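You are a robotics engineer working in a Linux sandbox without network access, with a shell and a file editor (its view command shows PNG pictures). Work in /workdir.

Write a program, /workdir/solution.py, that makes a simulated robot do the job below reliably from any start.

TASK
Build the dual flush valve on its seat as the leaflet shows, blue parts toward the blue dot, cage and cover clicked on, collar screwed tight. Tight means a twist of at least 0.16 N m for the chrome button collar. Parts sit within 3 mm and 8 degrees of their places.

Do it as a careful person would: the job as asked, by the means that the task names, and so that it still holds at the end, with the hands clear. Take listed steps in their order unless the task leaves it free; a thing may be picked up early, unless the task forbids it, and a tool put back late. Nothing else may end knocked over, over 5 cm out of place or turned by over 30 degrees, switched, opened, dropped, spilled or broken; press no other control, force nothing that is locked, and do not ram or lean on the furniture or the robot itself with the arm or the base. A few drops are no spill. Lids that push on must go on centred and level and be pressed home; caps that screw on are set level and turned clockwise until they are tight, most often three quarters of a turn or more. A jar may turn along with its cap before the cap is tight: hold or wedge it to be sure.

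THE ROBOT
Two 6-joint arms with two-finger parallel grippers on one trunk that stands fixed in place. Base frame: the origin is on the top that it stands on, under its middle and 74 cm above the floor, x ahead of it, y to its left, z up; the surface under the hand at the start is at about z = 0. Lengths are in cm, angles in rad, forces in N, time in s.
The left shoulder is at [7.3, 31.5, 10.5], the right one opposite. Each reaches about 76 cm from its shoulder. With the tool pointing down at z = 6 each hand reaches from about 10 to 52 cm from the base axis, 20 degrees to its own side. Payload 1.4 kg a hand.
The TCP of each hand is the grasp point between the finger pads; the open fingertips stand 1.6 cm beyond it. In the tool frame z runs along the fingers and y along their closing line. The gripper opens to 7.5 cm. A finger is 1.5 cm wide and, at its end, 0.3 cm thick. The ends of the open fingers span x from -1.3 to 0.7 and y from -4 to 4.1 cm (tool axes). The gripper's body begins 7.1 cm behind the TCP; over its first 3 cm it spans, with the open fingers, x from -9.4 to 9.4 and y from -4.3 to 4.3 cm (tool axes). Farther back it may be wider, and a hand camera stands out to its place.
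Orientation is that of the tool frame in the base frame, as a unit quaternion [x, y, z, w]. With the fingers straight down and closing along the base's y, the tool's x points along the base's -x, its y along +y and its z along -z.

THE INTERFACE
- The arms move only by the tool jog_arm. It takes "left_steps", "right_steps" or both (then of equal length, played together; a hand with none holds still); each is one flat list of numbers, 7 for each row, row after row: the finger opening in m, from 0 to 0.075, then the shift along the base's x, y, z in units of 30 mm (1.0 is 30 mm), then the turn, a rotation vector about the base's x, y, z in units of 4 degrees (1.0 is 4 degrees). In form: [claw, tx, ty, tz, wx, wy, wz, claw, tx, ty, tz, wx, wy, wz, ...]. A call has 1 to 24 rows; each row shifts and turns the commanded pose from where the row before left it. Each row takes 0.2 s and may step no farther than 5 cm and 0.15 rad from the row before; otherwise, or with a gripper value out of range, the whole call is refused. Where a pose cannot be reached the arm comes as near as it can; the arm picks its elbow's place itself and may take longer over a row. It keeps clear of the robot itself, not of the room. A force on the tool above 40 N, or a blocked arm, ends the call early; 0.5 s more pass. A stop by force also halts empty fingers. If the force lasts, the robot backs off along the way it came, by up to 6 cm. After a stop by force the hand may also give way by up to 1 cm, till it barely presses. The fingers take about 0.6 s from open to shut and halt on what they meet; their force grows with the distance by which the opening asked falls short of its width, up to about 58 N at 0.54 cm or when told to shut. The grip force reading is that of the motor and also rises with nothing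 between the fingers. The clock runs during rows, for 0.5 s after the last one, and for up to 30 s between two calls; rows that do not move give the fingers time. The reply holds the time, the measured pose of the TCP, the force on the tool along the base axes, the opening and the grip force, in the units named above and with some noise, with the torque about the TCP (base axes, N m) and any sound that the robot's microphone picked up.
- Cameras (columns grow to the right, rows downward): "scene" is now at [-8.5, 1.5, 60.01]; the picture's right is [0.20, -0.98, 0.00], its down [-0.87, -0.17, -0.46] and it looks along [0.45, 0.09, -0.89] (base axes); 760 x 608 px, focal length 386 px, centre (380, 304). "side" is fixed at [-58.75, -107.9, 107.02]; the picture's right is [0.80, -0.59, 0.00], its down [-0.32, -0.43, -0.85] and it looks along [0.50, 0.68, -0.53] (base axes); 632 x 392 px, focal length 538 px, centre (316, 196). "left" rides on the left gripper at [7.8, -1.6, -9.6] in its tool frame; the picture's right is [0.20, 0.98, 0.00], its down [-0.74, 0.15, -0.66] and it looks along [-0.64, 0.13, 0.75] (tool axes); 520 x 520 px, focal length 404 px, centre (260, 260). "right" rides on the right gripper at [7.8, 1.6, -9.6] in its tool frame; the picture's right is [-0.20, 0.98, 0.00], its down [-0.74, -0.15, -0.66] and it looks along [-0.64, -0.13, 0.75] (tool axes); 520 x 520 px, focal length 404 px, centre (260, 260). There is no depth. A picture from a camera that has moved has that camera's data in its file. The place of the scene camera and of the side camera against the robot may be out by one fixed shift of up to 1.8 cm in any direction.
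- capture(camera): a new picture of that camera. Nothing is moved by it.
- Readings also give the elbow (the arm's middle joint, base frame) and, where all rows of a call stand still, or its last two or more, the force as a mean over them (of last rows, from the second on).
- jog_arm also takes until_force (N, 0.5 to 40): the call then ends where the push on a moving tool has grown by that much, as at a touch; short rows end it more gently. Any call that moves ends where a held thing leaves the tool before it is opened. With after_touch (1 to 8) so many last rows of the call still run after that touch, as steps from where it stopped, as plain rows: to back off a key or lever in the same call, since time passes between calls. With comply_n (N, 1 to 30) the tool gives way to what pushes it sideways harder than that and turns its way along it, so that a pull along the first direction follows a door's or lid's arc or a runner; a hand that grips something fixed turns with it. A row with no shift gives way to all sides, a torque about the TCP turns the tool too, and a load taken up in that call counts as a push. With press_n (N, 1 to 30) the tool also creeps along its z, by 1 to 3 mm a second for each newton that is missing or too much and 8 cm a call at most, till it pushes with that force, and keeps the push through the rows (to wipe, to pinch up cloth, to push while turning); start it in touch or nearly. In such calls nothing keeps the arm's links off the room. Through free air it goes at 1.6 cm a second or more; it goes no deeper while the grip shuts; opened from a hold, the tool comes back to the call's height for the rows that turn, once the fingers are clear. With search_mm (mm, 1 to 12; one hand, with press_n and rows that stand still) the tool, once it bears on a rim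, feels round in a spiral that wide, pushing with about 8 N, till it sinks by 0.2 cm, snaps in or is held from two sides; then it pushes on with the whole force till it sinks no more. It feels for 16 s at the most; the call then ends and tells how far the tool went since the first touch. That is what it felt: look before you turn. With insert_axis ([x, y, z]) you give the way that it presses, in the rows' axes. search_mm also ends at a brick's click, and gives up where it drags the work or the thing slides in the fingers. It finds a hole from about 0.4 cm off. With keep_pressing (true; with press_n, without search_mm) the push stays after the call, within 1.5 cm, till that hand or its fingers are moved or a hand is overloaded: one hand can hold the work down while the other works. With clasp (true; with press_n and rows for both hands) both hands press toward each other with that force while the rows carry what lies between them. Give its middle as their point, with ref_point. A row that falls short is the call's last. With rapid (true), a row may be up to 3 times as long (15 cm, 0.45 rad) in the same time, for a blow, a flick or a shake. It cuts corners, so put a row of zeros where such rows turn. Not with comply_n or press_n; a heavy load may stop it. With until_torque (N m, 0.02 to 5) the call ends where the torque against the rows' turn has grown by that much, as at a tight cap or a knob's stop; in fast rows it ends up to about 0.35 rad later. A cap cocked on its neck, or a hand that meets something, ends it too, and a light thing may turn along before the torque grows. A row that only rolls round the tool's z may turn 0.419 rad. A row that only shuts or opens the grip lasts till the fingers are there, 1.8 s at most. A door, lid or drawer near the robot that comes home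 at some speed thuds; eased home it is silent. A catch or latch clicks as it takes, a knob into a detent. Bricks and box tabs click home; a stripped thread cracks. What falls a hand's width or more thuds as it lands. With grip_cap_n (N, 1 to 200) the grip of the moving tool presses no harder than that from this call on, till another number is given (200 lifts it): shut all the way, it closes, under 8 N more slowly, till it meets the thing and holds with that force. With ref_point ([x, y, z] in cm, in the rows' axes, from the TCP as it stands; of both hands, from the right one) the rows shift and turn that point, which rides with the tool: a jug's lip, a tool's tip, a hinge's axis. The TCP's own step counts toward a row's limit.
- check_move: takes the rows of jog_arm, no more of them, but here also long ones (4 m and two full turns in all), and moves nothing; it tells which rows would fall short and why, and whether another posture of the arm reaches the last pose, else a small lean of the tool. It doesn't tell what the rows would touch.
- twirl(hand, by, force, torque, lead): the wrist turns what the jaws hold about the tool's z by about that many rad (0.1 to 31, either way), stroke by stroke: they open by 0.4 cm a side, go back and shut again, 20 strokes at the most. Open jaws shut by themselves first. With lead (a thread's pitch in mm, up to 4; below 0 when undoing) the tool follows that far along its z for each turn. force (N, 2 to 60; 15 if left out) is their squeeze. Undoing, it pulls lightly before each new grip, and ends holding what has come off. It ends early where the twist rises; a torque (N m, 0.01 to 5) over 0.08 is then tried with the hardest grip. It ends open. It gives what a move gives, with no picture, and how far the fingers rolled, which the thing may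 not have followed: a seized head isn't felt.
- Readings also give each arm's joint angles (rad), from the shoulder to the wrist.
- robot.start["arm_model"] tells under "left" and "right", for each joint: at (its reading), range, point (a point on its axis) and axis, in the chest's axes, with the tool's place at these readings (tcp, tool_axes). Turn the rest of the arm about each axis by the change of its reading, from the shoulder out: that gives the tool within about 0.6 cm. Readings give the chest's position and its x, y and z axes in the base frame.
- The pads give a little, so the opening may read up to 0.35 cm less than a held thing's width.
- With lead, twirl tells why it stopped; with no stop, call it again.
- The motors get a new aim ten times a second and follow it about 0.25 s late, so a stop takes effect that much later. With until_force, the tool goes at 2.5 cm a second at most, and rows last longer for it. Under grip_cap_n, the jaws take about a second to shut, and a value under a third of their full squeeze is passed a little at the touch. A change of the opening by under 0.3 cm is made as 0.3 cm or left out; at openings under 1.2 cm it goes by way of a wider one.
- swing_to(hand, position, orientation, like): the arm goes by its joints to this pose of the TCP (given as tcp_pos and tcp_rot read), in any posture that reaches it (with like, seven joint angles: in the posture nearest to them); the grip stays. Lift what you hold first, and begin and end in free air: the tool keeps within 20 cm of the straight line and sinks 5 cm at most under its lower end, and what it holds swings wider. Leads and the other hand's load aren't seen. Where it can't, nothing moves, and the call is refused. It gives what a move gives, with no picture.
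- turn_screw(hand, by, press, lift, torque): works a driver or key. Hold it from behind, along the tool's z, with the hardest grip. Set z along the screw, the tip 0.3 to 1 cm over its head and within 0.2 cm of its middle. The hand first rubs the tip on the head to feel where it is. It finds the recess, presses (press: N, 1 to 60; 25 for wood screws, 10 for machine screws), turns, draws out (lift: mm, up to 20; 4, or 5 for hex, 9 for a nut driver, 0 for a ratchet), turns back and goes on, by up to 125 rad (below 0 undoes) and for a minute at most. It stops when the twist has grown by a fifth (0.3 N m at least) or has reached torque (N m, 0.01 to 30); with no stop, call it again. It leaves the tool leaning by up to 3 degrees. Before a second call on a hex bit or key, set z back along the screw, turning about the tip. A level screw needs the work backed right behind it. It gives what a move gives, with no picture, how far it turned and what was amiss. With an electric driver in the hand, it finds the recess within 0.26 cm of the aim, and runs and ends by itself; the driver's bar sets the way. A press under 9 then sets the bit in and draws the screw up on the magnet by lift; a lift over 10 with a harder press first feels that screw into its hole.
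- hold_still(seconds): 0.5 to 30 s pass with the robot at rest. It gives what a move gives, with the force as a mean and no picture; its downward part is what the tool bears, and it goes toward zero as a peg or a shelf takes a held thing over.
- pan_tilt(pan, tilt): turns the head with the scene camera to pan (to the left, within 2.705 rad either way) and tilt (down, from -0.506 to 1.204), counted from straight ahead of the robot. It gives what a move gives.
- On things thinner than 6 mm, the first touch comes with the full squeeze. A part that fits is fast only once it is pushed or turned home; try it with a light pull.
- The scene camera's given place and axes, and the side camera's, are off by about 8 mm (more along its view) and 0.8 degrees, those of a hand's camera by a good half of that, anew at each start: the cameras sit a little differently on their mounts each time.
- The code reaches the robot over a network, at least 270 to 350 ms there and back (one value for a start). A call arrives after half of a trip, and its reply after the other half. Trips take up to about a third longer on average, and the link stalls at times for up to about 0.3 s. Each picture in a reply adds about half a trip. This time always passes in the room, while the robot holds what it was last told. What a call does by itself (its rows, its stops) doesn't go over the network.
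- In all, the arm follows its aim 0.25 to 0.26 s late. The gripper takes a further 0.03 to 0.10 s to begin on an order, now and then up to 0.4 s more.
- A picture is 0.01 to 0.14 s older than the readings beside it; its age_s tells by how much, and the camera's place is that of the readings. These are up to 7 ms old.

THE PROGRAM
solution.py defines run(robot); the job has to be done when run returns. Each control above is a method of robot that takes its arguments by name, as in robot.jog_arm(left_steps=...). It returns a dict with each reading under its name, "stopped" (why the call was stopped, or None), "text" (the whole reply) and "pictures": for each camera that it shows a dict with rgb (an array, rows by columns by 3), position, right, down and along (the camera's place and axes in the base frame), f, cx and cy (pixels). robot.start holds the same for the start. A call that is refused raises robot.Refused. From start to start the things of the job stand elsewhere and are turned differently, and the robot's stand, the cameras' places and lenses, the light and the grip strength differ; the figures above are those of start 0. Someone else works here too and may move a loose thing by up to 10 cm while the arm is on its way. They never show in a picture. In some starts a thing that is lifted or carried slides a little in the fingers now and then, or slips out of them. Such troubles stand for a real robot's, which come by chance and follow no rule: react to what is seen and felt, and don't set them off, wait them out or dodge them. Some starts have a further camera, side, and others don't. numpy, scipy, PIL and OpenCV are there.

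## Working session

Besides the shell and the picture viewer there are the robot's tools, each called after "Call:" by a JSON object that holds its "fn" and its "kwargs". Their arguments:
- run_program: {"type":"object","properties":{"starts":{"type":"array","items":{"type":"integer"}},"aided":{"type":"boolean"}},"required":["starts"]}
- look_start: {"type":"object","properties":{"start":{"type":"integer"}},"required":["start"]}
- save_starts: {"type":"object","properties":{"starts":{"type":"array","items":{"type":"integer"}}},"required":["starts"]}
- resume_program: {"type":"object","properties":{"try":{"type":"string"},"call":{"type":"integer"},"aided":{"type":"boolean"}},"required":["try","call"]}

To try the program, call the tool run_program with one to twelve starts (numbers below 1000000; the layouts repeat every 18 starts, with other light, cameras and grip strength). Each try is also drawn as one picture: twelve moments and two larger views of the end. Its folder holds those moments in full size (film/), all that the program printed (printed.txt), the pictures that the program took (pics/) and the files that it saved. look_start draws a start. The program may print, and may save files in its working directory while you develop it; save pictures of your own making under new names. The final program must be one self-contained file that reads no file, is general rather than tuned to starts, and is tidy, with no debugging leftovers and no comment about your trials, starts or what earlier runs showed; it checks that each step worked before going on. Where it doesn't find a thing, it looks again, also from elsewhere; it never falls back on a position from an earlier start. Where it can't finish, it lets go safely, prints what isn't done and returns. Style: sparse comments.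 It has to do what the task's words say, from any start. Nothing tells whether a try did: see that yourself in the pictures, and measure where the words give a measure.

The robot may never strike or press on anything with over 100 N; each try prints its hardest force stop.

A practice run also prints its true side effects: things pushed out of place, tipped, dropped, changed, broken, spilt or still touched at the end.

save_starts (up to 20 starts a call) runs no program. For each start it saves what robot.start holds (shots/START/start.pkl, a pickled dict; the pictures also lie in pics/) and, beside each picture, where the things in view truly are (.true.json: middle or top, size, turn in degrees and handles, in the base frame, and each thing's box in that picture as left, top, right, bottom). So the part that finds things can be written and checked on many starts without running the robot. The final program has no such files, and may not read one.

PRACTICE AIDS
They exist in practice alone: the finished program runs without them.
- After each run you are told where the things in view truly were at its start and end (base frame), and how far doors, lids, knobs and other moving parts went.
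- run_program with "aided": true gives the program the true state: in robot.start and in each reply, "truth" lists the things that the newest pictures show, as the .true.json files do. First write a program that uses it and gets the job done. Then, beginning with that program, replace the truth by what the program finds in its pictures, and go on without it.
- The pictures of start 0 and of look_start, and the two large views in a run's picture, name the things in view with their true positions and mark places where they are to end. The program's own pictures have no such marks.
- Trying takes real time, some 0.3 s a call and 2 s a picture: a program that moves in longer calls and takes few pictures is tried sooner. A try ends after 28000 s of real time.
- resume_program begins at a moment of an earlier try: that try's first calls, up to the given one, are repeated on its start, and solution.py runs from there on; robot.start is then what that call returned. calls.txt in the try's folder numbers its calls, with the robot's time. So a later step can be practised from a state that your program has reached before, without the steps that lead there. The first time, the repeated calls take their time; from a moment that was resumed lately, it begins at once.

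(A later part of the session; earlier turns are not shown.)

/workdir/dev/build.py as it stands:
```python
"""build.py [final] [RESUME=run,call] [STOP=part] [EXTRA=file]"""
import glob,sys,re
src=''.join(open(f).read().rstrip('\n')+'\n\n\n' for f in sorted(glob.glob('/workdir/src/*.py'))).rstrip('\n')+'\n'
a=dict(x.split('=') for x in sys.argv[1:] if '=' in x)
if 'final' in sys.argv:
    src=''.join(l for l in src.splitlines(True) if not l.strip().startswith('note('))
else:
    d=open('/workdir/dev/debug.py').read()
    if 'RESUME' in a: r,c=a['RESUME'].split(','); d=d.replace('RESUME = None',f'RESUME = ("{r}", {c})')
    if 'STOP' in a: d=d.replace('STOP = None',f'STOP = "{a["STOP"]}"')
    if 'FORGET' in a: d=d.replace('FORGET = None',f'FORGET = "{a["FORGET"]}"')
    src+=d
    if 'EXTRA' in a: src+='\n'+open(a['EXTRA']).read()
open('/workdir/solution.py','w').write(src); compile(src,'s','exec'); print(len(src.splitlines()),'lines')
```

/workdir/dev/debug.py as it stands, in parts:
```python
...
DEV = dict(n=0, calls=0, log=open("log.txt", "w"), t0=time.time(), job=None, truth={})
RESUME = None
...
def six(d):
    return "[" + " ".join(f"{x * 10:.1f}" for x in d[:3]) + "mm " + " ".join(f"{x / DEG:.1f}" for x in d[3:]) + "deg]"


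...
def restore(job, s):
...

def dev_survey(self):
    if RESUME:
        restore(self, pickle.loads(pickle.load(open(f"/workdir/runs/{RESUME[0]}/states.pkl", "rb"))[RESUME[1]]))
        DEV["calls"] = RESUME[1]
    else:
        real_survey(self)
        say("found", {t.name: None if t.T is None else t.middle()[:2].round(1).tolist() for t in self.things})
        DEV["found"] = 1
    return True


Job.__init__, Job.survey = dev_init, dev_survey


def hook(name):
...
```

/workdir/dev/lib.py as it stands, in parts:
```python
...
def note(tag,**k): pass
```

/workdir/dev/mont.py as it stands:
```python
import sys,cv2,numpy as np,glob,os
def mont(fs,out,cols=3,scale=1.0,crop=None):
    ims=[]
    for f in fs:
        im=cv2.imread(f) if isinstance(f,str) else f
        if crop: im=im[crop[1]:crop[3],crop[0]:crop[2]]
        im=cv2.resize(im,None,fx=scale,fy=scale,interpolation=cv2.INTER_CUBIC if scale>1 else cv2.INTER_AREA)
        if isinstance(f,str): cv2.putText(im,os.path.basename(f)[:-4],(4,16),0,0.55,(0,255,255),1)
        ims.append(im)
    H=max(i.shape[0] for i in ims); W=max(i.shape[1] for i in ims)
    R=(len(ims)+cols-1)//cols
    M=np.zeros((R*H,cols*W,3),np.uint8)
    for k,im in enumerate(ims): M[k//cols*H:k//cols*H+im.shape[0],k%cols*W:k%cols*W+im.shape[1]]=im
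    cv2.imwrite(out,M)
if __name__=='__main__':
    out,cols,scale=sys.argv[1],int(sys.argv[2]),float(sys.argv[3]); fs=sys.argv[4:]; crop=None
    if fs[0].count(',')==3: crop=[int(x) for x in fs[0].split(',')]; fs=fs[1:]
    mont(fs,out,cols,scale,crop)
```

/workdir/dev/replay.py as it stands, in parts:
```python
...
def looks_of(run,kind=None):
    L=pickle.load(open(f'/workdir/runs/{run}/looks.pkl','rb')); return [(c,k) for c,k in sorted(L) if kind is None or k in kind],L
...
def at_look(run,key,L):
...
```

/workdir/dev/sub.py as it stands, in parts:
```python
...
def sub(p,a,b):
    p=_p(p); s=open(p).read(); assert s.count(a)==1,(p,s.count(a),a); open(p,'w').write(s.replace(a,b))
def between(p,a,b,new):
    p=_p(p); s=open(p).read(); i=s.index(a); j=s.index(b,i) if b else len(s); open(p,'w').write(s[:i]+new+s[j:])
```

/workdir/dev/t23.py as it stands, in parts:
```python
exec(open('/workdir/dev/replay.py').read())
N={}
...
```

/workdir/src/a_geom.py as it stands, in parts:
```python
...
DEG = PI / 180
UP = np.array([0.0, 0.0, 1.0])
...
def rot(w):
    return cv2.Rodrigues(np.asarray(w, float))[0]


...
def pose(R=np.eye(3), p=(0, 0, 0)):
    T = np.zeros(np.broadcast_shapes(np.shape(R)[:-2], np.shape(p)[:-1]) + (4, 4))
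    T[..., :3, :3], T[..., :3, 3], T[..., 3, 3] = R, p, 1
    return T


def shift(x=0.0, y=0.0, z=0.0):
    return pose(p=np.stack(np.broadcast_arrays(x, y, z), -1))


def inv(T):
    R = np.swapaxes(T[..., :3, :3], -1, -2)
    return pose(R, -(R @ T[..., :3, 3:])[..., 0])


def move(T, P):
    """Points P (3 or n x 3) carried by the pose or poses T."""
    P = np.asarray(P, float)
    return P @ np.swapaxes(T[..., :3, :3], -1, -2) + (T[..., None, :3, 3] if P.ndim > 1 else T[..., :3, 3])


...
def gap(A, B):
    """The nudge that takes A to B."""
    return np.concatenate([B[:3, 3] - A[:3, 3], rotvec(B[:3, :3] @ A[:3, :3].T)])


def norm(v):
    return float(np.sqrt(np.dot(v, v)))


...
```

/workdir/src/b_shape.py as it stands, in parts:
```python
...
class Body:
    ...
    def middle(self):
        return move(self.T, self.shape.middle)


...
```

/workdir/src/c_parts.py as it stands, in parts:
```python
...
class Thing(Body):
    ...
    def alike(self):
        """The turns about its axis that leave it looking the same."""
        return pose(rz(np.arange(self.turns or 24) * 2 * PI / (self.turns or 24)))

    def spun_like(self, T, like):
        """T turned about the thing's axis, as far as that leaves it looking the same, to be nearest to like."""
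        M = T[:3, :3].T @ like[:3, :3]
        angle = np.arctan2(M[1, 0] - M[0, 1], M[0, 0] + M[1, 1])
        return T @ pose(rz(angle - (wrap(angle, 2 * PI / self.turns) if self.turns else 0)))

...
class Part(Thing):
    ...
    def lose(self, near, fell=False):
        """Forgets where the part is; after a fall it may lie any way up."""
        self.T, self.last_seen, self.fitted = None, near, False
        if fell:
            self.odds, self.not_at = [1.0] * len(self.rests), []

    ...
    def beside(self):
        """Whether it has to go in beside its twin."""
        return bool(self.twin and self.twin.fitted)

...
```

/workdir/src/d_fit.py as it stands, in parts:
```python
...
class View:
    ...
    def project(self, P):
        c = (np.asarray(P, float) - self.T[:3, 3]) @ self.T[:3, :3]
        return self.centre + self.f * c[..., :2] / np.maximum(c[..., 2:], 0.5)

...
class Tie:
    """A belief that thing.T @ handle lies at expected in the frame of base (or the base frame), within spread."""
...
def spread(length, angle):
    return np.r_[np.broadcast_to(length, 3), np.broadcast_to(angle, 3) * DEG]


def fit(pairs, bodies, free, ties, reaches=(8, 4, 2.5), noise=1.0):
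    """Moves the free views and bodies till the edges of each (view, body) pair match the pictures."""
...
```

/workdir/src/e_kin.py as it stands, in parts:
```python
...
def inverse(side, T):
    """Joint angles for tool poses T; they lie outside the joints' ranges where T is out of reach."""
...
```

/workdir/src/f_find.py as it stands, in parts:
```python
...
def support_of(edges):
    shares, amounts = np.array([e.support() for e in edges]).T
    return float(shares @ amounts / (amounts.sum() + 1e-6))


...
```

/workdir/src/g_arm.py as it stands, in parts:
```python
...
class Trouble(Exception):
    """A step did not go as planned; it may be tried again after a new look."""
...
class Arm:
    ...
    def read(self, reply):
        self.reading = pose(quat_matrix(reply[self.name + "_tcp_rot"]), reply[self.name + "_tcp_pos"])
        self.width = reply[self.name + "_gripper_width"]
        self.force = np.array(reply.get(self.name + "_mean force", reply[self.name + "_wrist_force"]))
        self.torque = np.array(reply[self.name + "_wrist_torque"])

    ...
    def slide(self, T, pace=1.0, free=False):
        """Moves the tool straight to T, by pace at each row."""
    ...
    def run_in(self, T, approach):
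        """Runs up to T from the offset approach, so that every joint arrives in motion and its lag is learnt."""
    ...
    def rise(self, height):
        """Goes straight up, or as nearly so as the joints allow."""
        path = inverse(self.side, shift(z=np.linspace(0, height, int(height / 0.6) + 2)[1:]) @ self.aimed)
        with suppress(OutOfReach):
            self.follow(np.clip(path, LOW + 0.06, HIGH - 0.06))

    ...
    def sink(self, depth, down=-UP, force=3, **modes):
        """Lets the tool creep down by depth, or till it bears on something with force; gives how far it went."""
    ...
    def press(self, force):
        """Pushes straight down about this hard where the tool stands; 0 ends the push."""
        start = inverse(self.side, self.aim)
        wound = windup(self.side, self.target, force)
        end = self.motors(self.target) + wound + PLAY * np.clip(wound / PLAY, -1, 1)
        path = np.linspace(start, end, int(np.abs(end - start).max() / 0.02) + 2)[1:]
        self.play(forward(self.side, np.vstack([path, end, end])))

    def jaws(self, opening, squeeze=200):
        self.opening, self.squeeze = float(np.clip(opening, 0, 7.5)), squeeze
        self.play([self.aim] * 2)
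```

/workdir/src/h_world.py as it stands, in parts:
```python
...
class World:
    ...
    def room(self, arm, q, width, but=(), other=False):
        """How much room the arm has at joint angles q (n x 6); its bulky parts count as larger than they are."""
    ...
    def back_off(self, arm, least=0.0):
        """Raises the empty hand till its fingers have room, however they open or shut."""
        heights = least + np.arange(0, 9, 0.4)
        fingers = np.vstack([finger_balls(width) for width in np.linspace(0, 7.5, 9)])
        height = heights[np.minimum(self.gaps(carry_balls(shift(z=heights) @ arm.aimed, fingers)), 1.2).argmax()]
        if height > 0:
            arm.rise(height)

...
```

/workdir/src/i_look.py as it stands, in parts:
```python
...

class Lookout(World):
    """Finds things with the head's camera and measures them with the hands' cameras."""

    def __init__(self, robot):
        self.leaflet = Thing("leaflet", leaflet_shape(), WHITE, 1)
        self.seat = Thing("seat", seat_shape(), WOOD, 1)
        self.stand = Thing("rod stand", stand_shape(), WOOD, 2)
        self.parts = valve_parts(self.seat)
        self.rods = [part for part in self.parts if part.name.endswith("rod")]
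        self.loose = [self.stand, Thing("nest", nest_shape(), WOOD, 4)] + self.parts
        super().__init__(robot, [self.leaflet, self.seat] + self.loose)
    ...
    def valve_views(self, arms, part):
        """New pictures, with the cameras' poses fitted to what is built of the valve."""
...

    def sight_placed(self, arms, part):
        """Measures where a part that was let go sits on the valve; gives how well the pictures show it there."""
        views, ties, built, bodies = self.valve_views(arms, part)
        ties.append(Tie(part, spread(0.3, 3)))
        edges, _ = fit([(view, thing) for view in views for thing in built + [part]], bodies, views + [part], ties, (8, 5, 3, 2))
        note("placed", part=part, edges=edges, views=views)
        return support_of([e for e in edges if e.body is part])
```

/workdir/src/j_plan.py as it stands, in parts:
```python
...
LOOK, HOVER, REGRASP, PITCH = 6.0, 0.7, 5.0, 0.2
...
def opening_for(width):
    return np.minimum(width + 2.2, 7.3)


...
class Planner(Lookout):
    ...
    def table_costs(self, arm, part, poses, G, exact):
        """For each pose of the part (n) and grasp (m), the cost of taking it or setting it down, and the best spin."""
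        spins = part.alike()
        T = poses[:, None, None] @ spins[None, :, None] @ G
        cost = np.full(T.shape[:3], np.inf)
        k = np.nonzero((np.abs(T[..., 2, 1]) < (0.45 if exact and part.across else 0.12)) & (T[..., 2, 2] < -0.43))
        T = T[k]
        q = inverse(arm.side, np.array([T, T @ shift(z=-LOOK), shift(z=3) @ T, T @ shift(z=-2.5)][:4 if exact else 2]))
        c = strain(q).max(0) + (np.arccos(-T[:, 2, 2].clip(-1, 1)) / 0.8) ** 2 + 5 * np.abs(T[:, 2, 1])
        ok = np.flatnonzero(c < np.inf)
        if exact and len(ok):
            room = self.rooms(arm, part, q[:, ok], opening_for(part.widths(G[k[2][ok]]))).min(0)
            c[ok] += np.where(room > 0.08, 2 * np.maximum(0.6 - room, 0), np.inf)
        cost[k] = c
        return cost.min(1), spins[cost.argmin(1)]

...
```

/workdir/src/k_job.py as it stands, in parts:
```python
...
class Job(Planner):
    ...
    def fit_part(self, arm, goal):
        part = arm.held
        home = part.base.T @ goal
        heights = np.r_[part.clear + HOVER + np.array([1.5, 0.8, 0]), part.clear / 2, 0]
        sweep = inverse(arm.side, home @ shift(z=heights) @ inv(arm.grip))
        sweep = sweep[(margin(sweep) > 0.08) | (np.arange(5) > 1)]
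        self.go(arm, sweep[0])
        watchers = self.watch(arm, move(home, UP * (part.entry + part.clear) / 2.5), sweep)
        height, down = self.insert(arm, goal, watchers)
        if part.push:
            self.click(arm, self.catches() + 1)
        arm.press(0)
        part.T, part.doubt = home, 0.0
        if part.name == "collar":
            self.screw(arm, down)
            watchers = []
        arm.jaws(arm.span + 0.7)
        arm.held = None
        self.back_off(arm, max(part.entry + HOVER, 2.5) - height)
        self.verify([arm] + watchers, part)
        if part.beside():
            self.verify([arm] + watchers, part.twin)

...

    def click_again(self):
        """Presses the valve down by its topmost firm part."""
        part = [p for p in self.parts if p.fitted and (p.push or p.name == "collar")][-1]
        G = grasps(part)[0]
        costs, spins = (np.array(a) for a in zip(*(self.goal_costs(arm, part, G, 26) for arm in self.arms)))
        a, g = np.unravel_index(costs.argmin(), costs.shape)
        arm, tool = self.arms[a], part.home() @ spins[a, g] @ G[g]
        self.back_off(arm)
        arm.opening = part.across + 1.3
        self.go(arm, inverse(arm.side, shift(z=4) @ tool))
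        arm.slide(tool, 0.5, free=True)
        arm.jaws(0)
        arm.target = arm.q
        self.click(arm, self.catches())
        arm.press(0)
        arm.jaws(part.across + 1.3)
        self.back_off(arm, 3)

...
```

View /workdir/v/a.jpg

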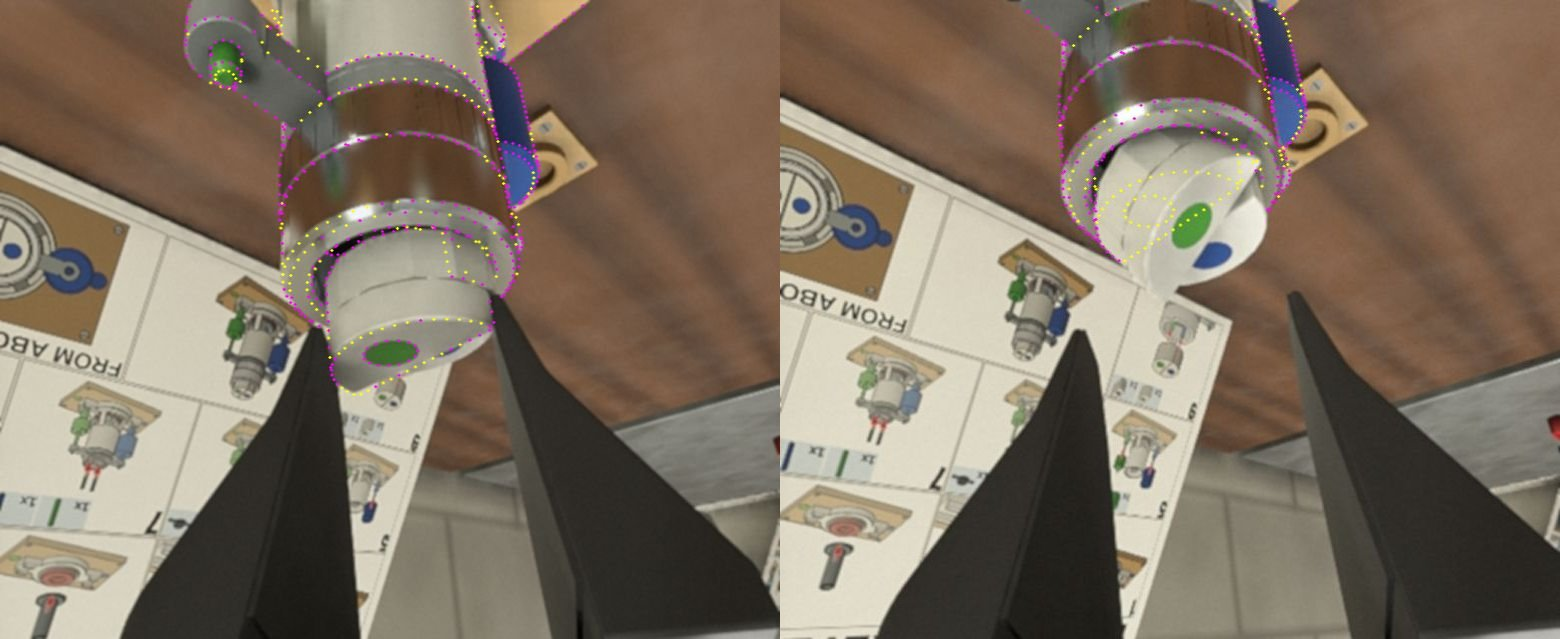

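```bash
cd /workdir; for p in washer "lift tube" "blue float" "green float" "blue push rod" "green push rod" "blue button" "green button"; do echo "== $p"; for d in runs/04[2-4]_*; do grep -A1 "placed $p" $d/log.txt | grep -v "^--" | sed 's/^\[[0-9]*\] *//; s/placed [a-z ]* own/own/; s/result [a-z ]*//; s/base.*//' | paste -s -d' ' | sed "s/^/$(basename $d | cut -c1-3,10-) /"; done | awk 'NF>1'; done | cut -c1-170
```

```text
== washer
04220 own 0.76/145 0.68/46  [-0.5 -0.2 0.1mm -0.0 -0.3 -0.0deg]
04221 own 0.72/145 0.75/46  [-0.5 0.2 0.3mm 0.2 -0.4 0.0deg]
04222 own 0.62/152 0.69/44  [-0.3 0.1 -0.1mm 0.3 -0.4 0.0deg]
04224 own 0.62/154 0.68/44  [-0.2 -0.2 -0.0mm -0.1 -0.4 -0.0deg]
04225 own 0.68/158 0.68/44  [-0.3 0.1 0.4mm 0.3 -0.4 -0.0deg]
04226 own 0.70/157 0.70/46  [-0.2 -0.3 0.1mm -0.1 -0.5 -0.0deg]
04327 own 0.70/156 0.67/42  [-0.5 -0.1 0.3mm 0.3 -0.2 0.0deg]
04328 own 0.61/154 0.71/46  [-0.5 0.7 0.2mm 0.2 -0.0 0.0deg]
04329 own 0.57/175 0.67/45  [-0.5 0.3 1.2mm 0.5 2.3 0.0deg]
04330 own 0.71/167 0.67/41  [0.0 -0.2 0.2mm 0.0 -0.3 0.0deg]
04331 own 0.71/156 0.78/45  [-0.7 -0.4 0.3mm -0.0 -0.5 0.0deg]
04332 own 0.75/161 0.68/45  [0.1 -0.4 -0.0mm -0.1 -0.4 -0.0deg]
04433 own 0.73/178 0.68/46  [0.2 -0.3 0.1mm 0.1 -0.3 -0.0deg]
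04434 own 0.70/175 0.75/56  [-0.3 1.2 1.6mm 3.5 0.5 0.0deg]
04435 own 0.67/151 0.70/45  [-0.3 -0.4 0.1mm -0.2 -0.3 -0.0deg]
04436 own 0.64/149 0.70/45  [-1.1 -0.0 0.1mm -0.1 -0.1 -0.0deg]
04437 own 0.66/175 0.76/49  [-0.6 1.2 1.5mm 3.6 1.1 -0.0deg]
04446 own 0.67/165 0.73/45  [-0.1 -0.3 0.0mm 0.2 -0.0 0.0deg]
04447 own 0.70/158 0.66/42  [-0.1 0.3 0.3mm -0.2 -0.3 -0.0deg]
04448 own 0.64/152 0.78/45  [-0.8 0.1 0.1mm 0.5 -0.2 0.0deg]
== lift tube
04220 own 0.59/177 0.54/94  [-0.2 0.0 0.8mm 0.3 0.5 0.0deg]
04221 own 0.58/182 0.53/96  [-0.0 -0.1 0.6mm 0.4 0.5 0.0deg]
04222 own 0.55/178 0.50/97  [0.2 0.4 1.2mm -0.0 0.8 0.0deg]
04224 own 0.55/179 0.55/68  [0.8 -0.4 0.8mm 0.1 0.7 -0.0deg]
04225 own 0.64/178 0.45/97  [0.2 0.4 0.8mm -0.5 0.7 -0.0deg]
04226 own 0.56/175 0.52/97  [-0.5 0.3 1.0mm 0.4 0.7 0.0deg]
04327 own 0.66/178 0.32/99  [-0.1 -0.4 1.3mm -0.3 0.4 0.0deg]
04328 own 0.60/181 0.53/96  [-0.2 0.1 0.7mm 0.0 0.3 0.0deg]
04329 own 0.58/150 0.47/89  [-0.7 0.1 0.0mm -0.5 -2.2 -0.0deg]
04330 own 0.58/179 0.47/94  [0.2 -0.2 1.1mm 0.0 0.3 0.0deg]
04331 own 0.58/175 0.60/97  [0.3 -0.2 0.6mm 0.3 0.7 0.0deg]
04332 own 0.62/180 0.46/97  [-0.5 -0.1 1.2mm 0.4 0.6 0.0deg]
04433 own 0.60/168 0.52/96  [0.5 0.3 0.4mm 0.4 0.4 0.0deg]
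04434 own 0.64/171 0.33/98  [-0.3 -0.2 0.9mm -1.1 -0.2 -0.0deg]
04435 own 0.61/174 0.53/98  [-0.2 0.3 1.2mm 0.3 0.4 0.0deg]
04436 own 0.56/174 0.45/98  [0.4 -0.6 0.6mm 0.1 -0.2 0.0deg]
04437 own 0.64/174 0.40/98  [-0.3 0.8 0.9mm -1.6 -1.2 -0.0deg]
04446 own 0.54/175 0.56/96  [-0.3 0.1 0.8mm -0.0 0.2 0.0deg]
04447 own 0.61/176 0.46/97  [0.2 -0.1 1.0mm 0.2 0.5 -0.0deg]
04448 own 0.52/176 0.53/97  [1.3 -0.5 1.3mm -0.5 0.3 0.0deg]
== blue float
04220 own 0.53/106 0.71/40  [0.3 -0.1 0.7mm -0.3 0.0 -0.0deg]
04221 own 0.52/108 0.73/34  [-0.3 -0.0 0.4mm -0.1 0.0 -0.0deg]
04224 own 0.56/76  [0.5 0.2 0.1mm -0.1 -0.1 -0.0deg]
04225 own 0.49/109 0.64/29  [0.1 0.6 0.1mm -0.1 0.1 -0.0deg]
04327 own 0.55/98 0.68/36  [-0.1 -0.1 0.4mm -0.5 0.0 -0.0deg]
04328 own 0.50/115 0.70/31  [0.0 -0.3 0.4mm 0.1 0.2 -0.0deg]
04329 own 0.58/79 0.54/61  [0.2 0.5 0.6mm 0.1 0.5 0.0deg]
04330 own 0.50/113 0.36/8  [-0.2 -0.1 0.7mm 0.1 0.2 -0.0deg]
04331 own 0.54/122 0.75/9  [0.4 -0.0 0.7mm -0.1 -0.0 -0.0deg]
04332 own 0.52/104 0.07/3  [-0.2 -0.1 0.6mm -0.0 0.1 -0.0deg]
04433 own 0.52/115  [0.3 -0.4 -0.0mm 0.1 -0.1 -0.0deg]
04434 own 0.58/77 0.56/60  [0.1 0.6 0.7mm 0.2 0.1 0.0deg]
04435 own 0.60/77 0.74/34  [0.3 -0.1 0.7mm -0.1 0.1 -0.0deg]
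04436 own 0.47/113 0.54/31  [0.4 -0.2 0.4mm 0.0 0.1 -0.0deg]
04446 own 0.47/111 0.66/8  [-0.1 -0.6 0.8mm 0.0 0.5 -0.0deg]
04447 own 0.70/77 0.61/57  [0.2 0.4 0.7mm -0.0 0.3 -0.0deg]
04448 own 0.49/110 0.26/7  [0.1 -0.5 0.2mm 0.0 0.6 0.0deg]
== green float
04220 own 0.71/91 0.78/45  [-0.7 -0.2 0.2mm 0.5 0.2 0.0deg]
04221 own 0.80/99 0.80/34  [0.5 -0.1 0.2mm -0.1 -0.1 -0.0deg]
04224 own 0.70/50 0.82/45  [0.3 -0.5 0.9mm -0.1 -0.2 -0.0deg]
04225 own 0.71/80 0.78/31  [0.1 -0.7 0.4mm -0.6 -0.1 -0.0deg]
04327 own 0.78/95 0.82/35  [0.4 0.1 0.6mm -0.1 -0.2 -0.0deg]
04328 own 0.72/96 0.78/30  [0.4 -0.2 0.4mm 0.2 0.1 0.0deg]
04329 own 0.71/37 0.69/18  [0.6 -0.3 0.7mm 0.0 -0.3 0.0deg]
04330 own 0.70/53 0.76/46  [-0.1 -0.5 0.5mm 0.6 -0.1 0.0deg]
04331 own 0.71/95 0.80/31  [0.2 0.2 0.5mm 0.3 -0.1 0.0deg]
04332 own 0.71/54 0.83/27  [-0.2 0.3 0.4mm -0.1 0.3 -0.0deg]
04433 own 0.76/49 0.75/45  [-0.0 -0.8 0.5mm 0.1 0.1 0.0deg]
04434 own 0.79/90 0.81/24  [0.2 0.1 0.4mm 0.1 0.1 0.0deg]
04435 own 0.71/53 0.77/46  [0.1 -0.6 0.5mm 0.1 0.0 0.0deg]
04436 own 0.65/53 0.76/46  [0.4 -0.7 0.5mm 0.2 -0.3 0.0deg]
04446 own 0.71/92 0.78/30  [0.2 -0.0 0.5mm -0.0 -0.2 0.0deg]
04447 own 0.75/35 0.68/18  [0.5 -0.6 0.6mm 0.2 -0.2 0.0deg]
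04448 own 0.68/48 0.76/45  [-0.5 -0.2 0.7mm -0.1 -0.0 -0.0deg]
== blue push rod
04220 own 0.84/35 0.67/18  [0.0 -0.0 -0.2mm 0.9 0.4 0.0deg]
04221 own 0.80/38 0.64/18  [0.0 -0.1 -0.1mm 0.2 0.4 -0.0deg]
04225 own 0.75/37 0.56/18  [-0.3 -0.7 -0.1mm -0.0 0.6 -0.0deg]
04327 own 0.80/36 0.64/18  [-0.0 -0.4 -0.2mm 0.4 0.3 0.0deg]
04328 own 0.73/39 0.73/18  [0.1 -0.1 -0.3mm 0.0 0.5 -0.0deg]
04329 own 0.75/37 0.62/18  [0.4 -0.1 -0.5mm 0.2 0.2 0.0deg]
04330 own 0.73/39 0.70/17  [-0.1 -0.3 -0.1mm 0.5 0.8 0.0deg]
04331 own 0.82/38 0.72/17  [0.0 -0.3 -0.1mm -0.1 1.0 -0.0deg]
04332 own 0.82/41 0.66/17  [-0.0 -0.3 -0.2mm -0.2 0.5 -0.0deg]
04433 own 0.69/34 0.55/17  [-0.3 0.1 -0.0mm -0.1 0.2 -0.0deg]
04434 own 0.79/32 0.61/18  [-0.2 -0.3 -0.1mm -0.0 0.4 -0.0deg]
04435 own 0.81/37 0.76/17  [0.6 -0.4 -0.3mm -0.0 0.1 -0.0deg]
04436 own 0.66/37 0.49/18  [-0.4 -0.0 -0.0mm 0.4 0.1 0.0deg]
04446 own 0.84/36 0.61/18  [0.1 -0.0 0.1mm 0.5 0.8 -0.0deg]
04447 own 0.84/39 0.03/7  [0.1 0.4 0.1mm 0.2 -0.1 0.0deg]
04448 own 0.71/34 0.58/17  [0.1 -0.1 -0.1mm -0.2 0.4 -0.0deg]
== green push rod
04220 own 0.86/36 0.87/17  [0.5 0.4 -0.2mm 1.0 0.7 0.0deg]
04221 own 0.81/39 0.80/12  [0.6 -0.1 -0.4mm 0.2 0.1 0.0deg]
04225 own 0.78/41 0.73/18  [0.1 -0.5 -0.1mm 0.6 0.7 0.0deg]
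04327 own 0.83/36 0.76/12  [0.3 0.2 -0.5mm 0.3 0.2 0.0deg]
04328 own 0.79/38 0.78/17  [-0.1 -0.5 -0.3mm -0.5 1.1 -0.0deg]
04329 own 0.56/21 0.81/18  [0.5 0.1 -0.6mm 0.4 0.3 0.0deg]
04330 own 0.81/39 0.86/17  [0.1 0.0 -0.1mm 0.7 0.5 0.0deg]
04331 own 0.87/37 0.86/19  [0.1 -0.1 -0.1mm -0.4 0.9 -0.0deg]
04332 own 0.82/40 0.85/18  [0.1 -0.5 0.0mm 0.0 0.4 -0.0deg]
04433 own 0.81/37 0.82/18  [0.6 -0.3 0.0mm -0.2 0.2 -0.0deg]
04434 own 0.82/37 0.76/12  [0.7 0.3 -0.3mm 0.2 0.2 0.0deg]
04435 own 0.81/37 0.73/17  [0.2 -0.2 -0.2mm 0.2 1.0 0.0deg]
04436 own 0.76/37 0.86/17  [0.0 -0.4 0.0mm -0.1 -0.2 -0.0deg]
04446 own 0.85/41 0.68/17  [0.6 -0.3 -0.2mm 0.5 -0.2 0.0deg]
04447 own 0.86/37  [0.3 0.2 0.1mm -0.4 -0.3 -0.0deg]
04448 own 0.73/38 0.78/18  [-0.1 0.0 0.1mm 0.4 0.1 0.0deg]
== blue button
04220 own 0.61/63 0.62/26  [-0.1 -0.2 0.5mm 0.6 -1.2 -0.6deg] own 0.83/67 0.55/20  [-0.2 0.4 -0.1mm 0.4 1.5 1.1deg]
04221 own 0.64/76 0.73/31  [0.3 -2.1 0.1mm 4.5 -0.1 0.4deg]
04225 own 0.68/69 0.70/43  [-0.8 -1.5 0.8mm 2.8 0.0 -0.0deg] own 0.55/59 0.46/22  [2.3 -1.3 0.9mm 4.0 4.6 -4.4deg] own 0.23/56 0.16/20  [-0.6 0.2 -2.5mm 2.7 -0.5 1.1deg]
04327 own 0.56/84 0.58/30  [0.3 -1.5 0.4mm 5.4 0.4 0.0deg] own 0.85/63 0.56/22  [-0.1 -2.1 -0.1mm 3.0 0.4 -2.5deg]
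04329 own 0.02/86 0.02/36  [0.3 -1.3 0.4mm 0.4 -0.6 -1.9deg]
04330 own 0.62/73 0.66/41  [-0.4 -1.3 0.3mm 3.8 -0.9 0.8deg]
04331 own 0.70/73 0.72/39  [-0.4 -1.1 0.2mm 3.5 -0.8 0.9deg] own 0.92/59 0.53/23  [-0.5 -1.0 -0.3mm 2.4 -0.4 0.2deg]
04332 own 0.67/87 0.60/54  [-0.5 -1.1 0.5mm 2.8 -0.0 1.1deg] own 0.71/71 0.70/31  [-0.3 -0.7 0.4mm 1.0 0.5 -0.5deg]
04433 own 0.65/70 0.59/45  [-0.7 -1.6 1.0mm 3.9 0.2 1.5deg]
04434 own 0.64/112 0.54/29  [-1.1 -0.6 0.1mm 2.8 -0.8 -0.1deg] own 0.69/70 0.60/25  [-0.5 -0.4 0.3mm 0.0 -0.6 -1.4deg]
04435 own 0.61/104 0.70/54  [-0.5 -0.7 0.1mm 1.1 -0.1 0.4deg] own 0.64/60 0.84/32  [-0.1 -0.9 0.0mm 1.7 -0.6 -4.2deg]
04436 own 0.61/90 0.59/41  [-0.0 -0.1 -0.1mm 3.8 0.4 0.3deg] own 0.65/67 0.73/33  [-0.8 -0.6 0.3mm 0.8 -0.0 -2.5deg]
04446 own 0.65/71 0.69/26  [-1.5 -1.0 0.9mm 2.9 1.4 -1.1deg] own 0.69/62 0.42/20  [-0.6 -0.8 0.8mm 3.0 2.2 0.5deg]
04447 own 0.61/82 0.68/21  [-0.2 -0.4 0.4mm 3.3 -0.9 1.2deg] own 0.66/71 0.56/13  [-0.3 -0.1 0.2mm 1.9 0.2 -2.7deg]
04448 own 0.59/68 0.65/30  [-1.1 -0.7 0.5mm 3.6 1.7 2.5deg] own 0.44/63 0.67/13  [-0.8 -1.6 0.3mm 1.7 -3.7 0.7deg]
== green button
04220 own 0.61/57 0.68/22  [-1.2 1.0 0.2mm -4.5 -2.9 0.9deg]
04221 own 0.14/52 0.28/22  [1.5 -0.0 0.2mm -3.8 2.9 0.9deg]
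04225 own 0.77/66 0.45/23  [0.9 -0.7 0.1mm 0.3 0.9 -2.5deg]
04327 own 0.55/60 0.77/32  [0.8 -1.3 0.2mm -0.1 -0.1 0.2deg]
04331 own 0.55/70 0.72/30  [0.2 -0.4 0.0mm -1.9 1.3 0.1deg]
04332 own 0.61/64 0.49/27  [1.1 -0.1 0.0mm -2.3 1.3 0.9deg]
04433 own 0.21/63  [0.2 -0.9 -2.3mm -1.1 2.9 1.7deg]
04434 own 0.67/67 0.76/31  [-0.3 0.5 0.7mm -2.8 0.5 0.0deg]
04435 own 0.53/57 0.55/30  [1.1 -0.3 -0.2mm -2.8 0.4 -1.6deg]
04436 own 0.57/60 0.56/31  [0.0 0.3 -0.1mm -1.4 -0.7 -1.7deg]
04446 own 0.63/75 0.51/26  [0.3 -0.0 0.6mm -1.3 2.4 -0.6deg]
04447 own 0.62/66 0.72/10  [0.1 0.9 0.6mm -2.0 1.6 -1.0deg]
04448 own 0.77/66 0.59/17  [0.2 -0.3 -0.2mm 0.1 0.1 1.9deg]
```

```bash
cd /workdir/dev; cat sub.py; cat > e1.py <<'EOF'
from sub import *
between('i','    def sight_placed(self, arms, part):',None,'''    def sight_placed(self, arms, part):
        """Measures where a part that was let go sits on the valve; gives how well it shows there, and the frames' shift."""
        views, ties, built, bodies = self.valve_views(arms, part)
        home, found = part.spun_like(part.home(), part.T), []
        for T in [part.T] + [home @ shift(z=height) @ lean for height in np.arange(0, part.entry + 0.7, 0.6) for lean in LEANS]:
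            part.T = T
            edges, _ = fit([(view, part) for view in views], bodies, [part], [Tie(part, spread(0.3, 6))], (12, 8, 5, 3)[not found:])
            found.append((support_of(edges), part.T))
            if found[0][0] > 0.45:
                break
        part.T = max(found, key=lambda m: m[0] + 0.04 * (m is found[0]))[1]
        ties.append(Tie(part, spread(0.3, 3)))
        edges, _ = fit([(view, thing) for view in views for thing in built + [part]], bodies, views + [part], ties, (4, 3, 2))
        note("placed", part=part, edges=edges, views=views, found=found)
        return support_of([e for e in edges if e.body is part]), arms[0].T @ arms[0].mount @ inv(views[0].T)
''')
sub('i','''

class Lookout(World):''','''
LEANS = [pose(rot(np.array([x, y, 0]) * DEG)) for x, y in ((0, 0), (18, 0), (-18, 0), (0, 14), (0, -14))]


class Lookout(World):''')
EOF
sed -n 1,5p lib.py
```

```text
import glob
def _p(p): return glob.glob(f'/workdir/src/{p}_*.py')[0] if len(p)==1 else '/workdir/'+p
def sub(p,a,b):
    p=_p(p); s=open(p).read(); assert s.count(a)==1,(p,s.count(a),a); open(p,'w').write(s.replace(a,b))
def between(p,a,b,new):
    p=_p(p); s=open(p).read(); i=s.index(a); j=s.index(b,i) if b else len(s); open(p,'w').write(s[:i]+new+s[j:])
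import pickle,glob,json,time,sys,os
os.environ['OPENBLAS_NUM_THREADS']='1'
for f in sorted(glob.glob('/workdir/src/*.py')): exec(compile(open(f).read(),f,'exec'))
exec(open('/workdir/dev/models.py').read())
from mont import mont
```

```bash
cd /workdir/dev; python3 e1.py; cat > t31.py <<'EOF'
exec(open('replay.py').read())
np.set_printoptions(precision=2,suppress=True,linewidth=200)
def six(d): return "[" + " ".join(f"{x * 10:.1f}" for x in d[:3]) + "mm " + " ".join(f"{x / DEG:.1f}" for x in d[3:]) + "deg]"
K={}
def note(tag,**k): K[tag]=k
ims=[]
for a in sys.argv[1:]:
    run,name=a.split(':'); name=name.replace('_',' ')
    keys,L=looks_of(run,['sight_placed'])
    for key in keys:
        job,args=at_look(run,key,L)
        if args[1].name!=name: continue
        part=args[1]; t=time.time()
        seen,local=job.sight_placed(*args)
        home=part.spun_like(part.home(),part.T)
        print(run,key[0],name,'%.2f'%seen,six(gap(home@shift(*part.shape.middle),part.T@shift(*part.shape.middle))),np.array([s for s,_ in K['placed']['found']]),'%.1fs'%(time.time()-t))
        for v in K['placed']['views']:
            im=cv2.resize(v.rgb[:426,:,::-1],None,fx=1.5,fy=1.5,interpolation=cv2.INTER_CUBIC)
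            for e in K['placed']['edges']:
                if e.view is v and e.body is part:
                    for p in v.project(move(part.T,e.local)): cv2.circle(im,tuple(((p+.5)*1.5).astype(int).tolist()),1,(255,0,255),-1)
            c=((v.project(part.middle())+.5)*1.5).astype(int); c=np.clip(c,160,[620,479]); ims.append(im[c[1]-160:c[1]+160,c[0]-160:c[0]+160])
while len(ims)%5: ims.append(0*ims[0])
cv2.imwrite('/workdir/v/a.jpg',np.vstack([np.hstack(ims[k:k+5]) for k in range(0,len(ims),5)]))
EOF
python3 t31.py 044_start33:green_button 042_start21:green_button 042_start25:blue_button 043_start29:blue_button 044_start48:blue_button
```

```text
044_start33 524 green button 0.57 [-2.3 1.1 6.9mm -14.9 -31.3 -1.2deg] [0.21 0.23 0.23 0.21 0.26 0.21 0.22 0.58 0.19 0.29 0.18 0.18 0.57 0.16 0.19 0.17 0.16 0.19 0.2  0.18 0.14] 1.1s
042_start21 545 green button 0.63 [5.2 2.2 11.2mm -4.4 7.9 1.6deg] [0.22 0.2  0.2  0.24 0.24 0.23 0.14 0.14 0.19 0.18 0.16 0.38 0.18 0.61 0.3  0.35 0.16 0.1  0.2  0.39 0.3 ] 1.9s
042_start25 485 blue button 0.64 [-1.0 -1.5 1.0mm 2.7 0.2 -0.0deg] [0.64] 0.7s
043_start29 563 blue button 0.07 [5.1 0.0 13.8mm -4.9 24.8 7.2deg] [0.02 0.02 0.03 0.03 0.02 0.03 0.02 0.03 0.03 0.02 0.04 0.04 0.03 0.04 0.03 0.03 0.04 0.07 0.02 0.05 0.03] 3.2s
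044_start48 525 blue button 0.61 [-1.3 -0.7 0.6mm 3.8 2.2 2.6deg] [0.61] 0.7s
044_start48 567 blue button 0.48 [-0.8 -1.6 0.3mm 1.7 -3.6 1.2deg] [0.47] 0.7s
```

View /workdir/v/a.jpg

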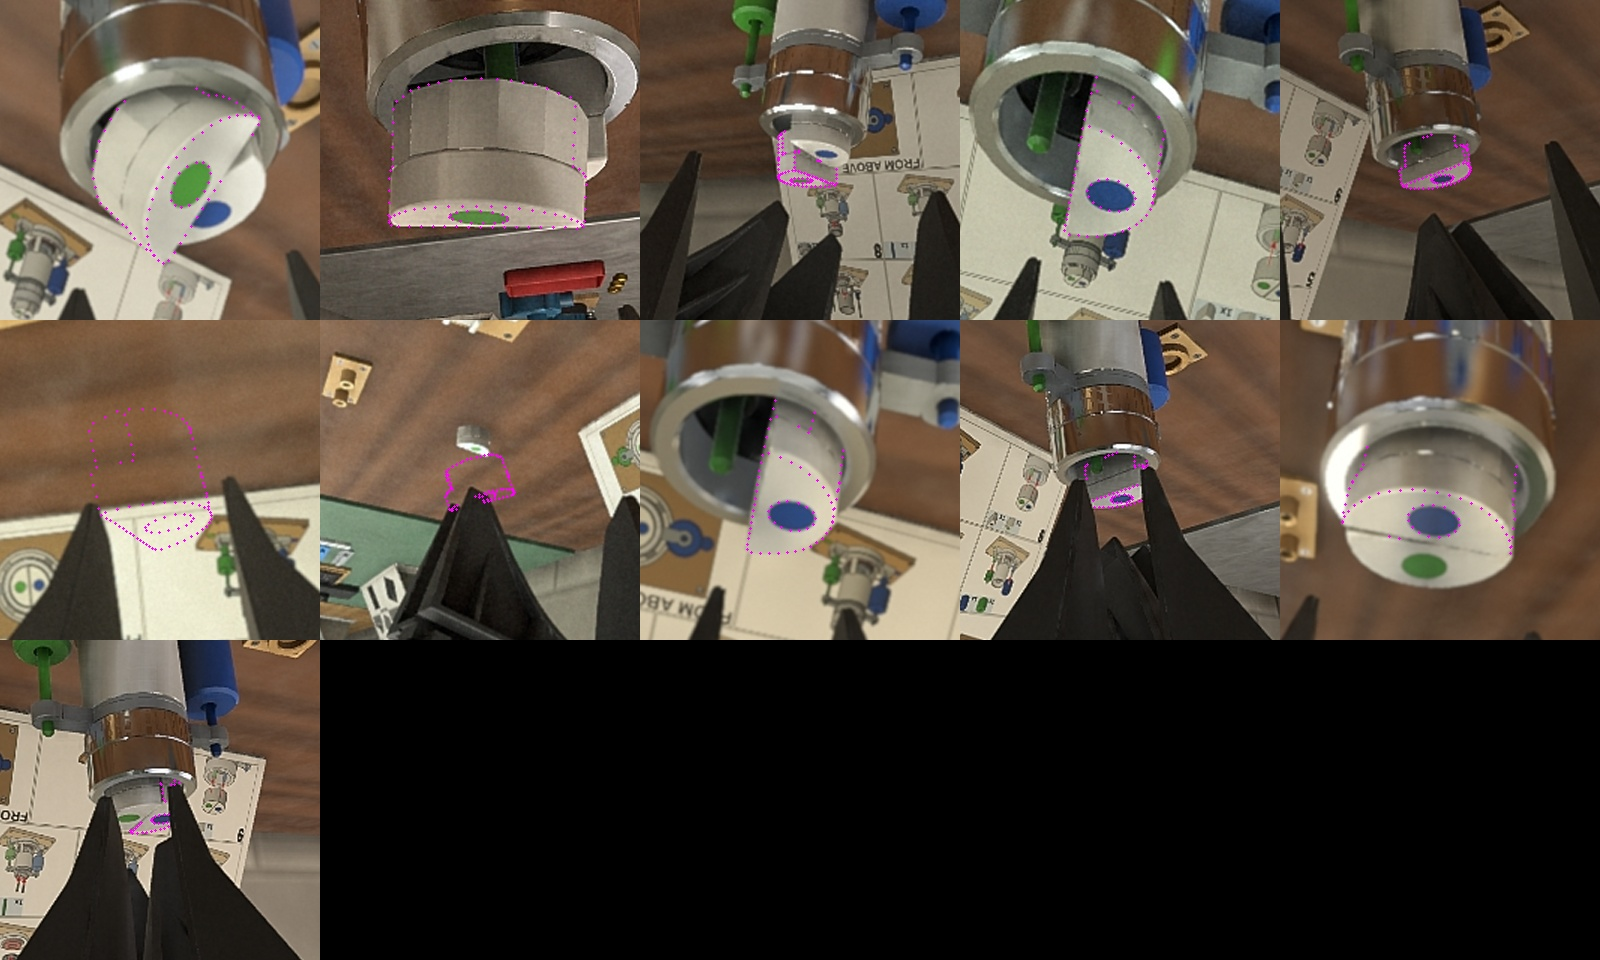

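```bash
cd /workdir/dev; cat > e2.py <<'EOF'
from sub import *
between('k','''        arm.jaws(arm.span + 0.7)
        arm.held = None
        self.back_off(arm, max(part.entry''','''    def click_again''','''        self.let_go(arm)
        self.back_off(arm, max(part.entry + HOVER, 2.5) - height)
        self.verify([arm] + watchers, part)
        if part.beside():
            self.verify([arm] + watchers, part.twin)

    def let_go(self, arm):
        """Opens the jaws as wide as there is room for, so that they drag nothing along as they rise."""
        openings = np.minimum(arm.span + np.array([0.7, 1.1, 1.5, 2.0]), 7.5)
        rooms = np.array([self.room(arm, inverse(arm.side, shift(z=[0, 0.7, 1.5, 2.5]) @ arm.T), w).min() for w in openings])
        arm.jaws(openings[np.minimum.accumulate(rooms) >= min(rooms[0] - 0.02, 0.25)].max())
        arm.held = None

    def catches(self):
        return sum(part.fitted and part.push > 0 for part in self.parts)

    def tap(self, arm, part, local):
        """Pushes the high side of a part that has stuck on its way down with the shut fingertips."""
        top = move(local @ part.T, part.shape.points[part.shape.points[:, 2] > part.shape.points[:, 2].max() - 0.02])
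        high, lookout = top[top[:, 2].argmax()], arm.aimed
        spot = high + (top.mean(0) - high) * min(0.5 / norm(top.mean(0) - high), 1)
        tool = pose(lookout[:3, :3], spot) @ shift(-0.2, 0, -1.6)
        above = shift(z=max(lookout[2, 3] - tool[2, 3], 2.0)) @ tool
        if self.room(arm, inverse(arm.side, np.array([above, tool])), 0.0, [part], other=True).min() > -0.1:
            arm.slide(shift(z=above[2, 3] - lookout[2, 3]) @ lookout)
            arm.jaws(0, 20)
            arm.slide(above, 0.7, free=True)
            arm.run_in(shift(z=0.6) @ tool, 0.6 * UP)
            arm.sink(2.8, force=4)
            note("tapped", arm=arm, miss=gap(tool, arm.T))
            arm.press(0)
            arm.rise(above[2, 3] - arm.T[2, 3])
            arm.jaws(opening_for(arm.span))
            arm.slide(lookout, free=True)

    def verify(self, arms, part):
        """Looks whether a part that was let go sits in its place, and taps it home if it has stuck."""
        part.fitted = False
        slack = 2 if part.twin and not part.beside() else 1
        for attempt in range(3):
            seen, local = self.sight_placed(arms, part)
            home = part.spun_like(part.home(), part.T)
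            off = gap(home @ shift(*part.shape.middle), part.T @ shift(*part.shape.middle))
            note("result", part=part, off=off)
            if seen < 0.25:
                part.lose(home[:3, 3], fell=True)
                raise Trouble(f"the {part.name} is not on the valve")
            miss = max(norm(off[:2]) / (0.28 * slack), abs(off[2]) / 0.22, norm(off[3:]) / (7 * DEG * slack))
            if miss < (0.45 if part.name == "washer" and attempt < 2 else 1):
                part.T, part.fitted = part.home() if part.twin else part.spun_like(part.T, part.home()), True
                return
            if attempt == 2 or part.push or part.name == "collar":
                break
            self.tap(arms[0], part, local)
        raise Trouble(f"the {part.name} does not sit right")

''')
sub('j','''(0.45 if exact and part.across else 0.12)) & (T[..., 2, 2] < -0.43))''','''(0.45 if exact and aslant else 0.12)) & (T[..., 2, 2] < -0.43))''')
sub('j','''        spins = part.alike()
        T = poses[:, None, None]''','''        spins, aslant = part.alike(), part.across or poses[0, 2, 3] > 5
        T = poses[:, None, None]''')
sub('dev/debug.py','''        restore(self, pickle.loads(pickle.load(open(f"/workdir/runs/{RESUME[0]}/states.pkl", "rb"))[RESUME[1]]))
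        DEV["calls"] = RESUME[1]''','''        DEV["calls"] = RESUME[1]
        states = pickle.load(open(f"/workdir/runs/{RESUME[0]}/states.pkl", "rb"))
        if RESUME[1] in states:
            restore(self, pickle.loads(states[RESUME[1]]))
        else:
            s, args = pickle.loads(pickle.load(open(f"/workdir/runs/{RESUME[0]}/looks.pkl", "rb"))[RESUME[1], "sight_placed"])
            restore(self, s)
            names = {t.name: t for t in self.things} | {a.name: a for a in self.arms}
            self.verify([names[n] for n in args[0]], names[args[1]])
            if names[args[1]].beside():
                self.verify([names[n] for n in args[0]], names[args[1]].twin)''')
sub('dev/debug.py','''def dev_survey(self):
    if RESUME:''','''def dev_survey(self):
    if RESUME and DEV["calls"]:
        pass
    elif RESUME:''')
EOF
python3 e2.py; cd ..; python3 dev/build.py RESUME=044_start33,524
```

```text
2408 lines
```

Call:
{"fn": "resume_program", "kwargs": {"try": "044_start33", "call": 524}}

```text
start 33: the program ran to its end; ended at 1500 s after 74 calls; force stops 0; side effects: none; picture: runs/045_start33/film.png
truly, at the start (base frame, cm): red valve washer middle [39.9, 6.7, 0.5], turned 164.0 degrees; grey lift tube middle [16.4, 18.3, 3.9], turned -126.0 degrees; blue float middle [21.6, 34.6, 2.1], turned -135.0 degrees; green float middle [37.2, 20.2, 1.3], turned -174.0 degrees; blue push rod middle [22.3, -14.6, 2.5], turned -90.0 degrees; blue dotted button middle [41.4, 41.8, 1.1], turned 62.0 degrees; green push rod middle [22.3, -18.8, 2.5], turned -90.0 degrees; green dotted button middle [9.7, -2.8, 1.1], turned 20.0 degrees; valve cage middle [50.8, -18.8, 3.1], turned -57.0 degrees; grey valve cover middle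 [25.1, 45.9, 1.2], turned 90.0 degrees; chrome button collar middle [35.6, -26.2, 1.7], turned 145.0 degrees; valve leaflet middle [57.0, 15.6, 13.3], turned -89.0 degrees
truly, at the end (base frame, cm): red valve washer middle [28.3, 6.8, 2.9], turned 159.0 degrees; grey lift tube middle [28.3, 6.8, 6.7], turned -157.0 degrees; blue float middle [28.3, 11.7, 7.5], turned 81.0 degrees; green float middle [28.3, 1.7, 6.7], turned 127.0 degrees; blue dotted button middle [28.3, 7.9, 15.8], turned 90.0 degrees; green dotted button middle [28.3, 5.8, 15.8], turned -90.0 degrees; valve cage middle [28.3, 6.8, 7.6], turned -90.0 degrees; grey valve cover middle [28.3, 6.8, 12.4], turned 90.0 degrees; chrome button collar middle [28.3, 6.8, 13.8], turned -154.0 degrees
Trying again: the green button does not sit right
Trying again: the jaws did not close on the green button
The valve is built.
```

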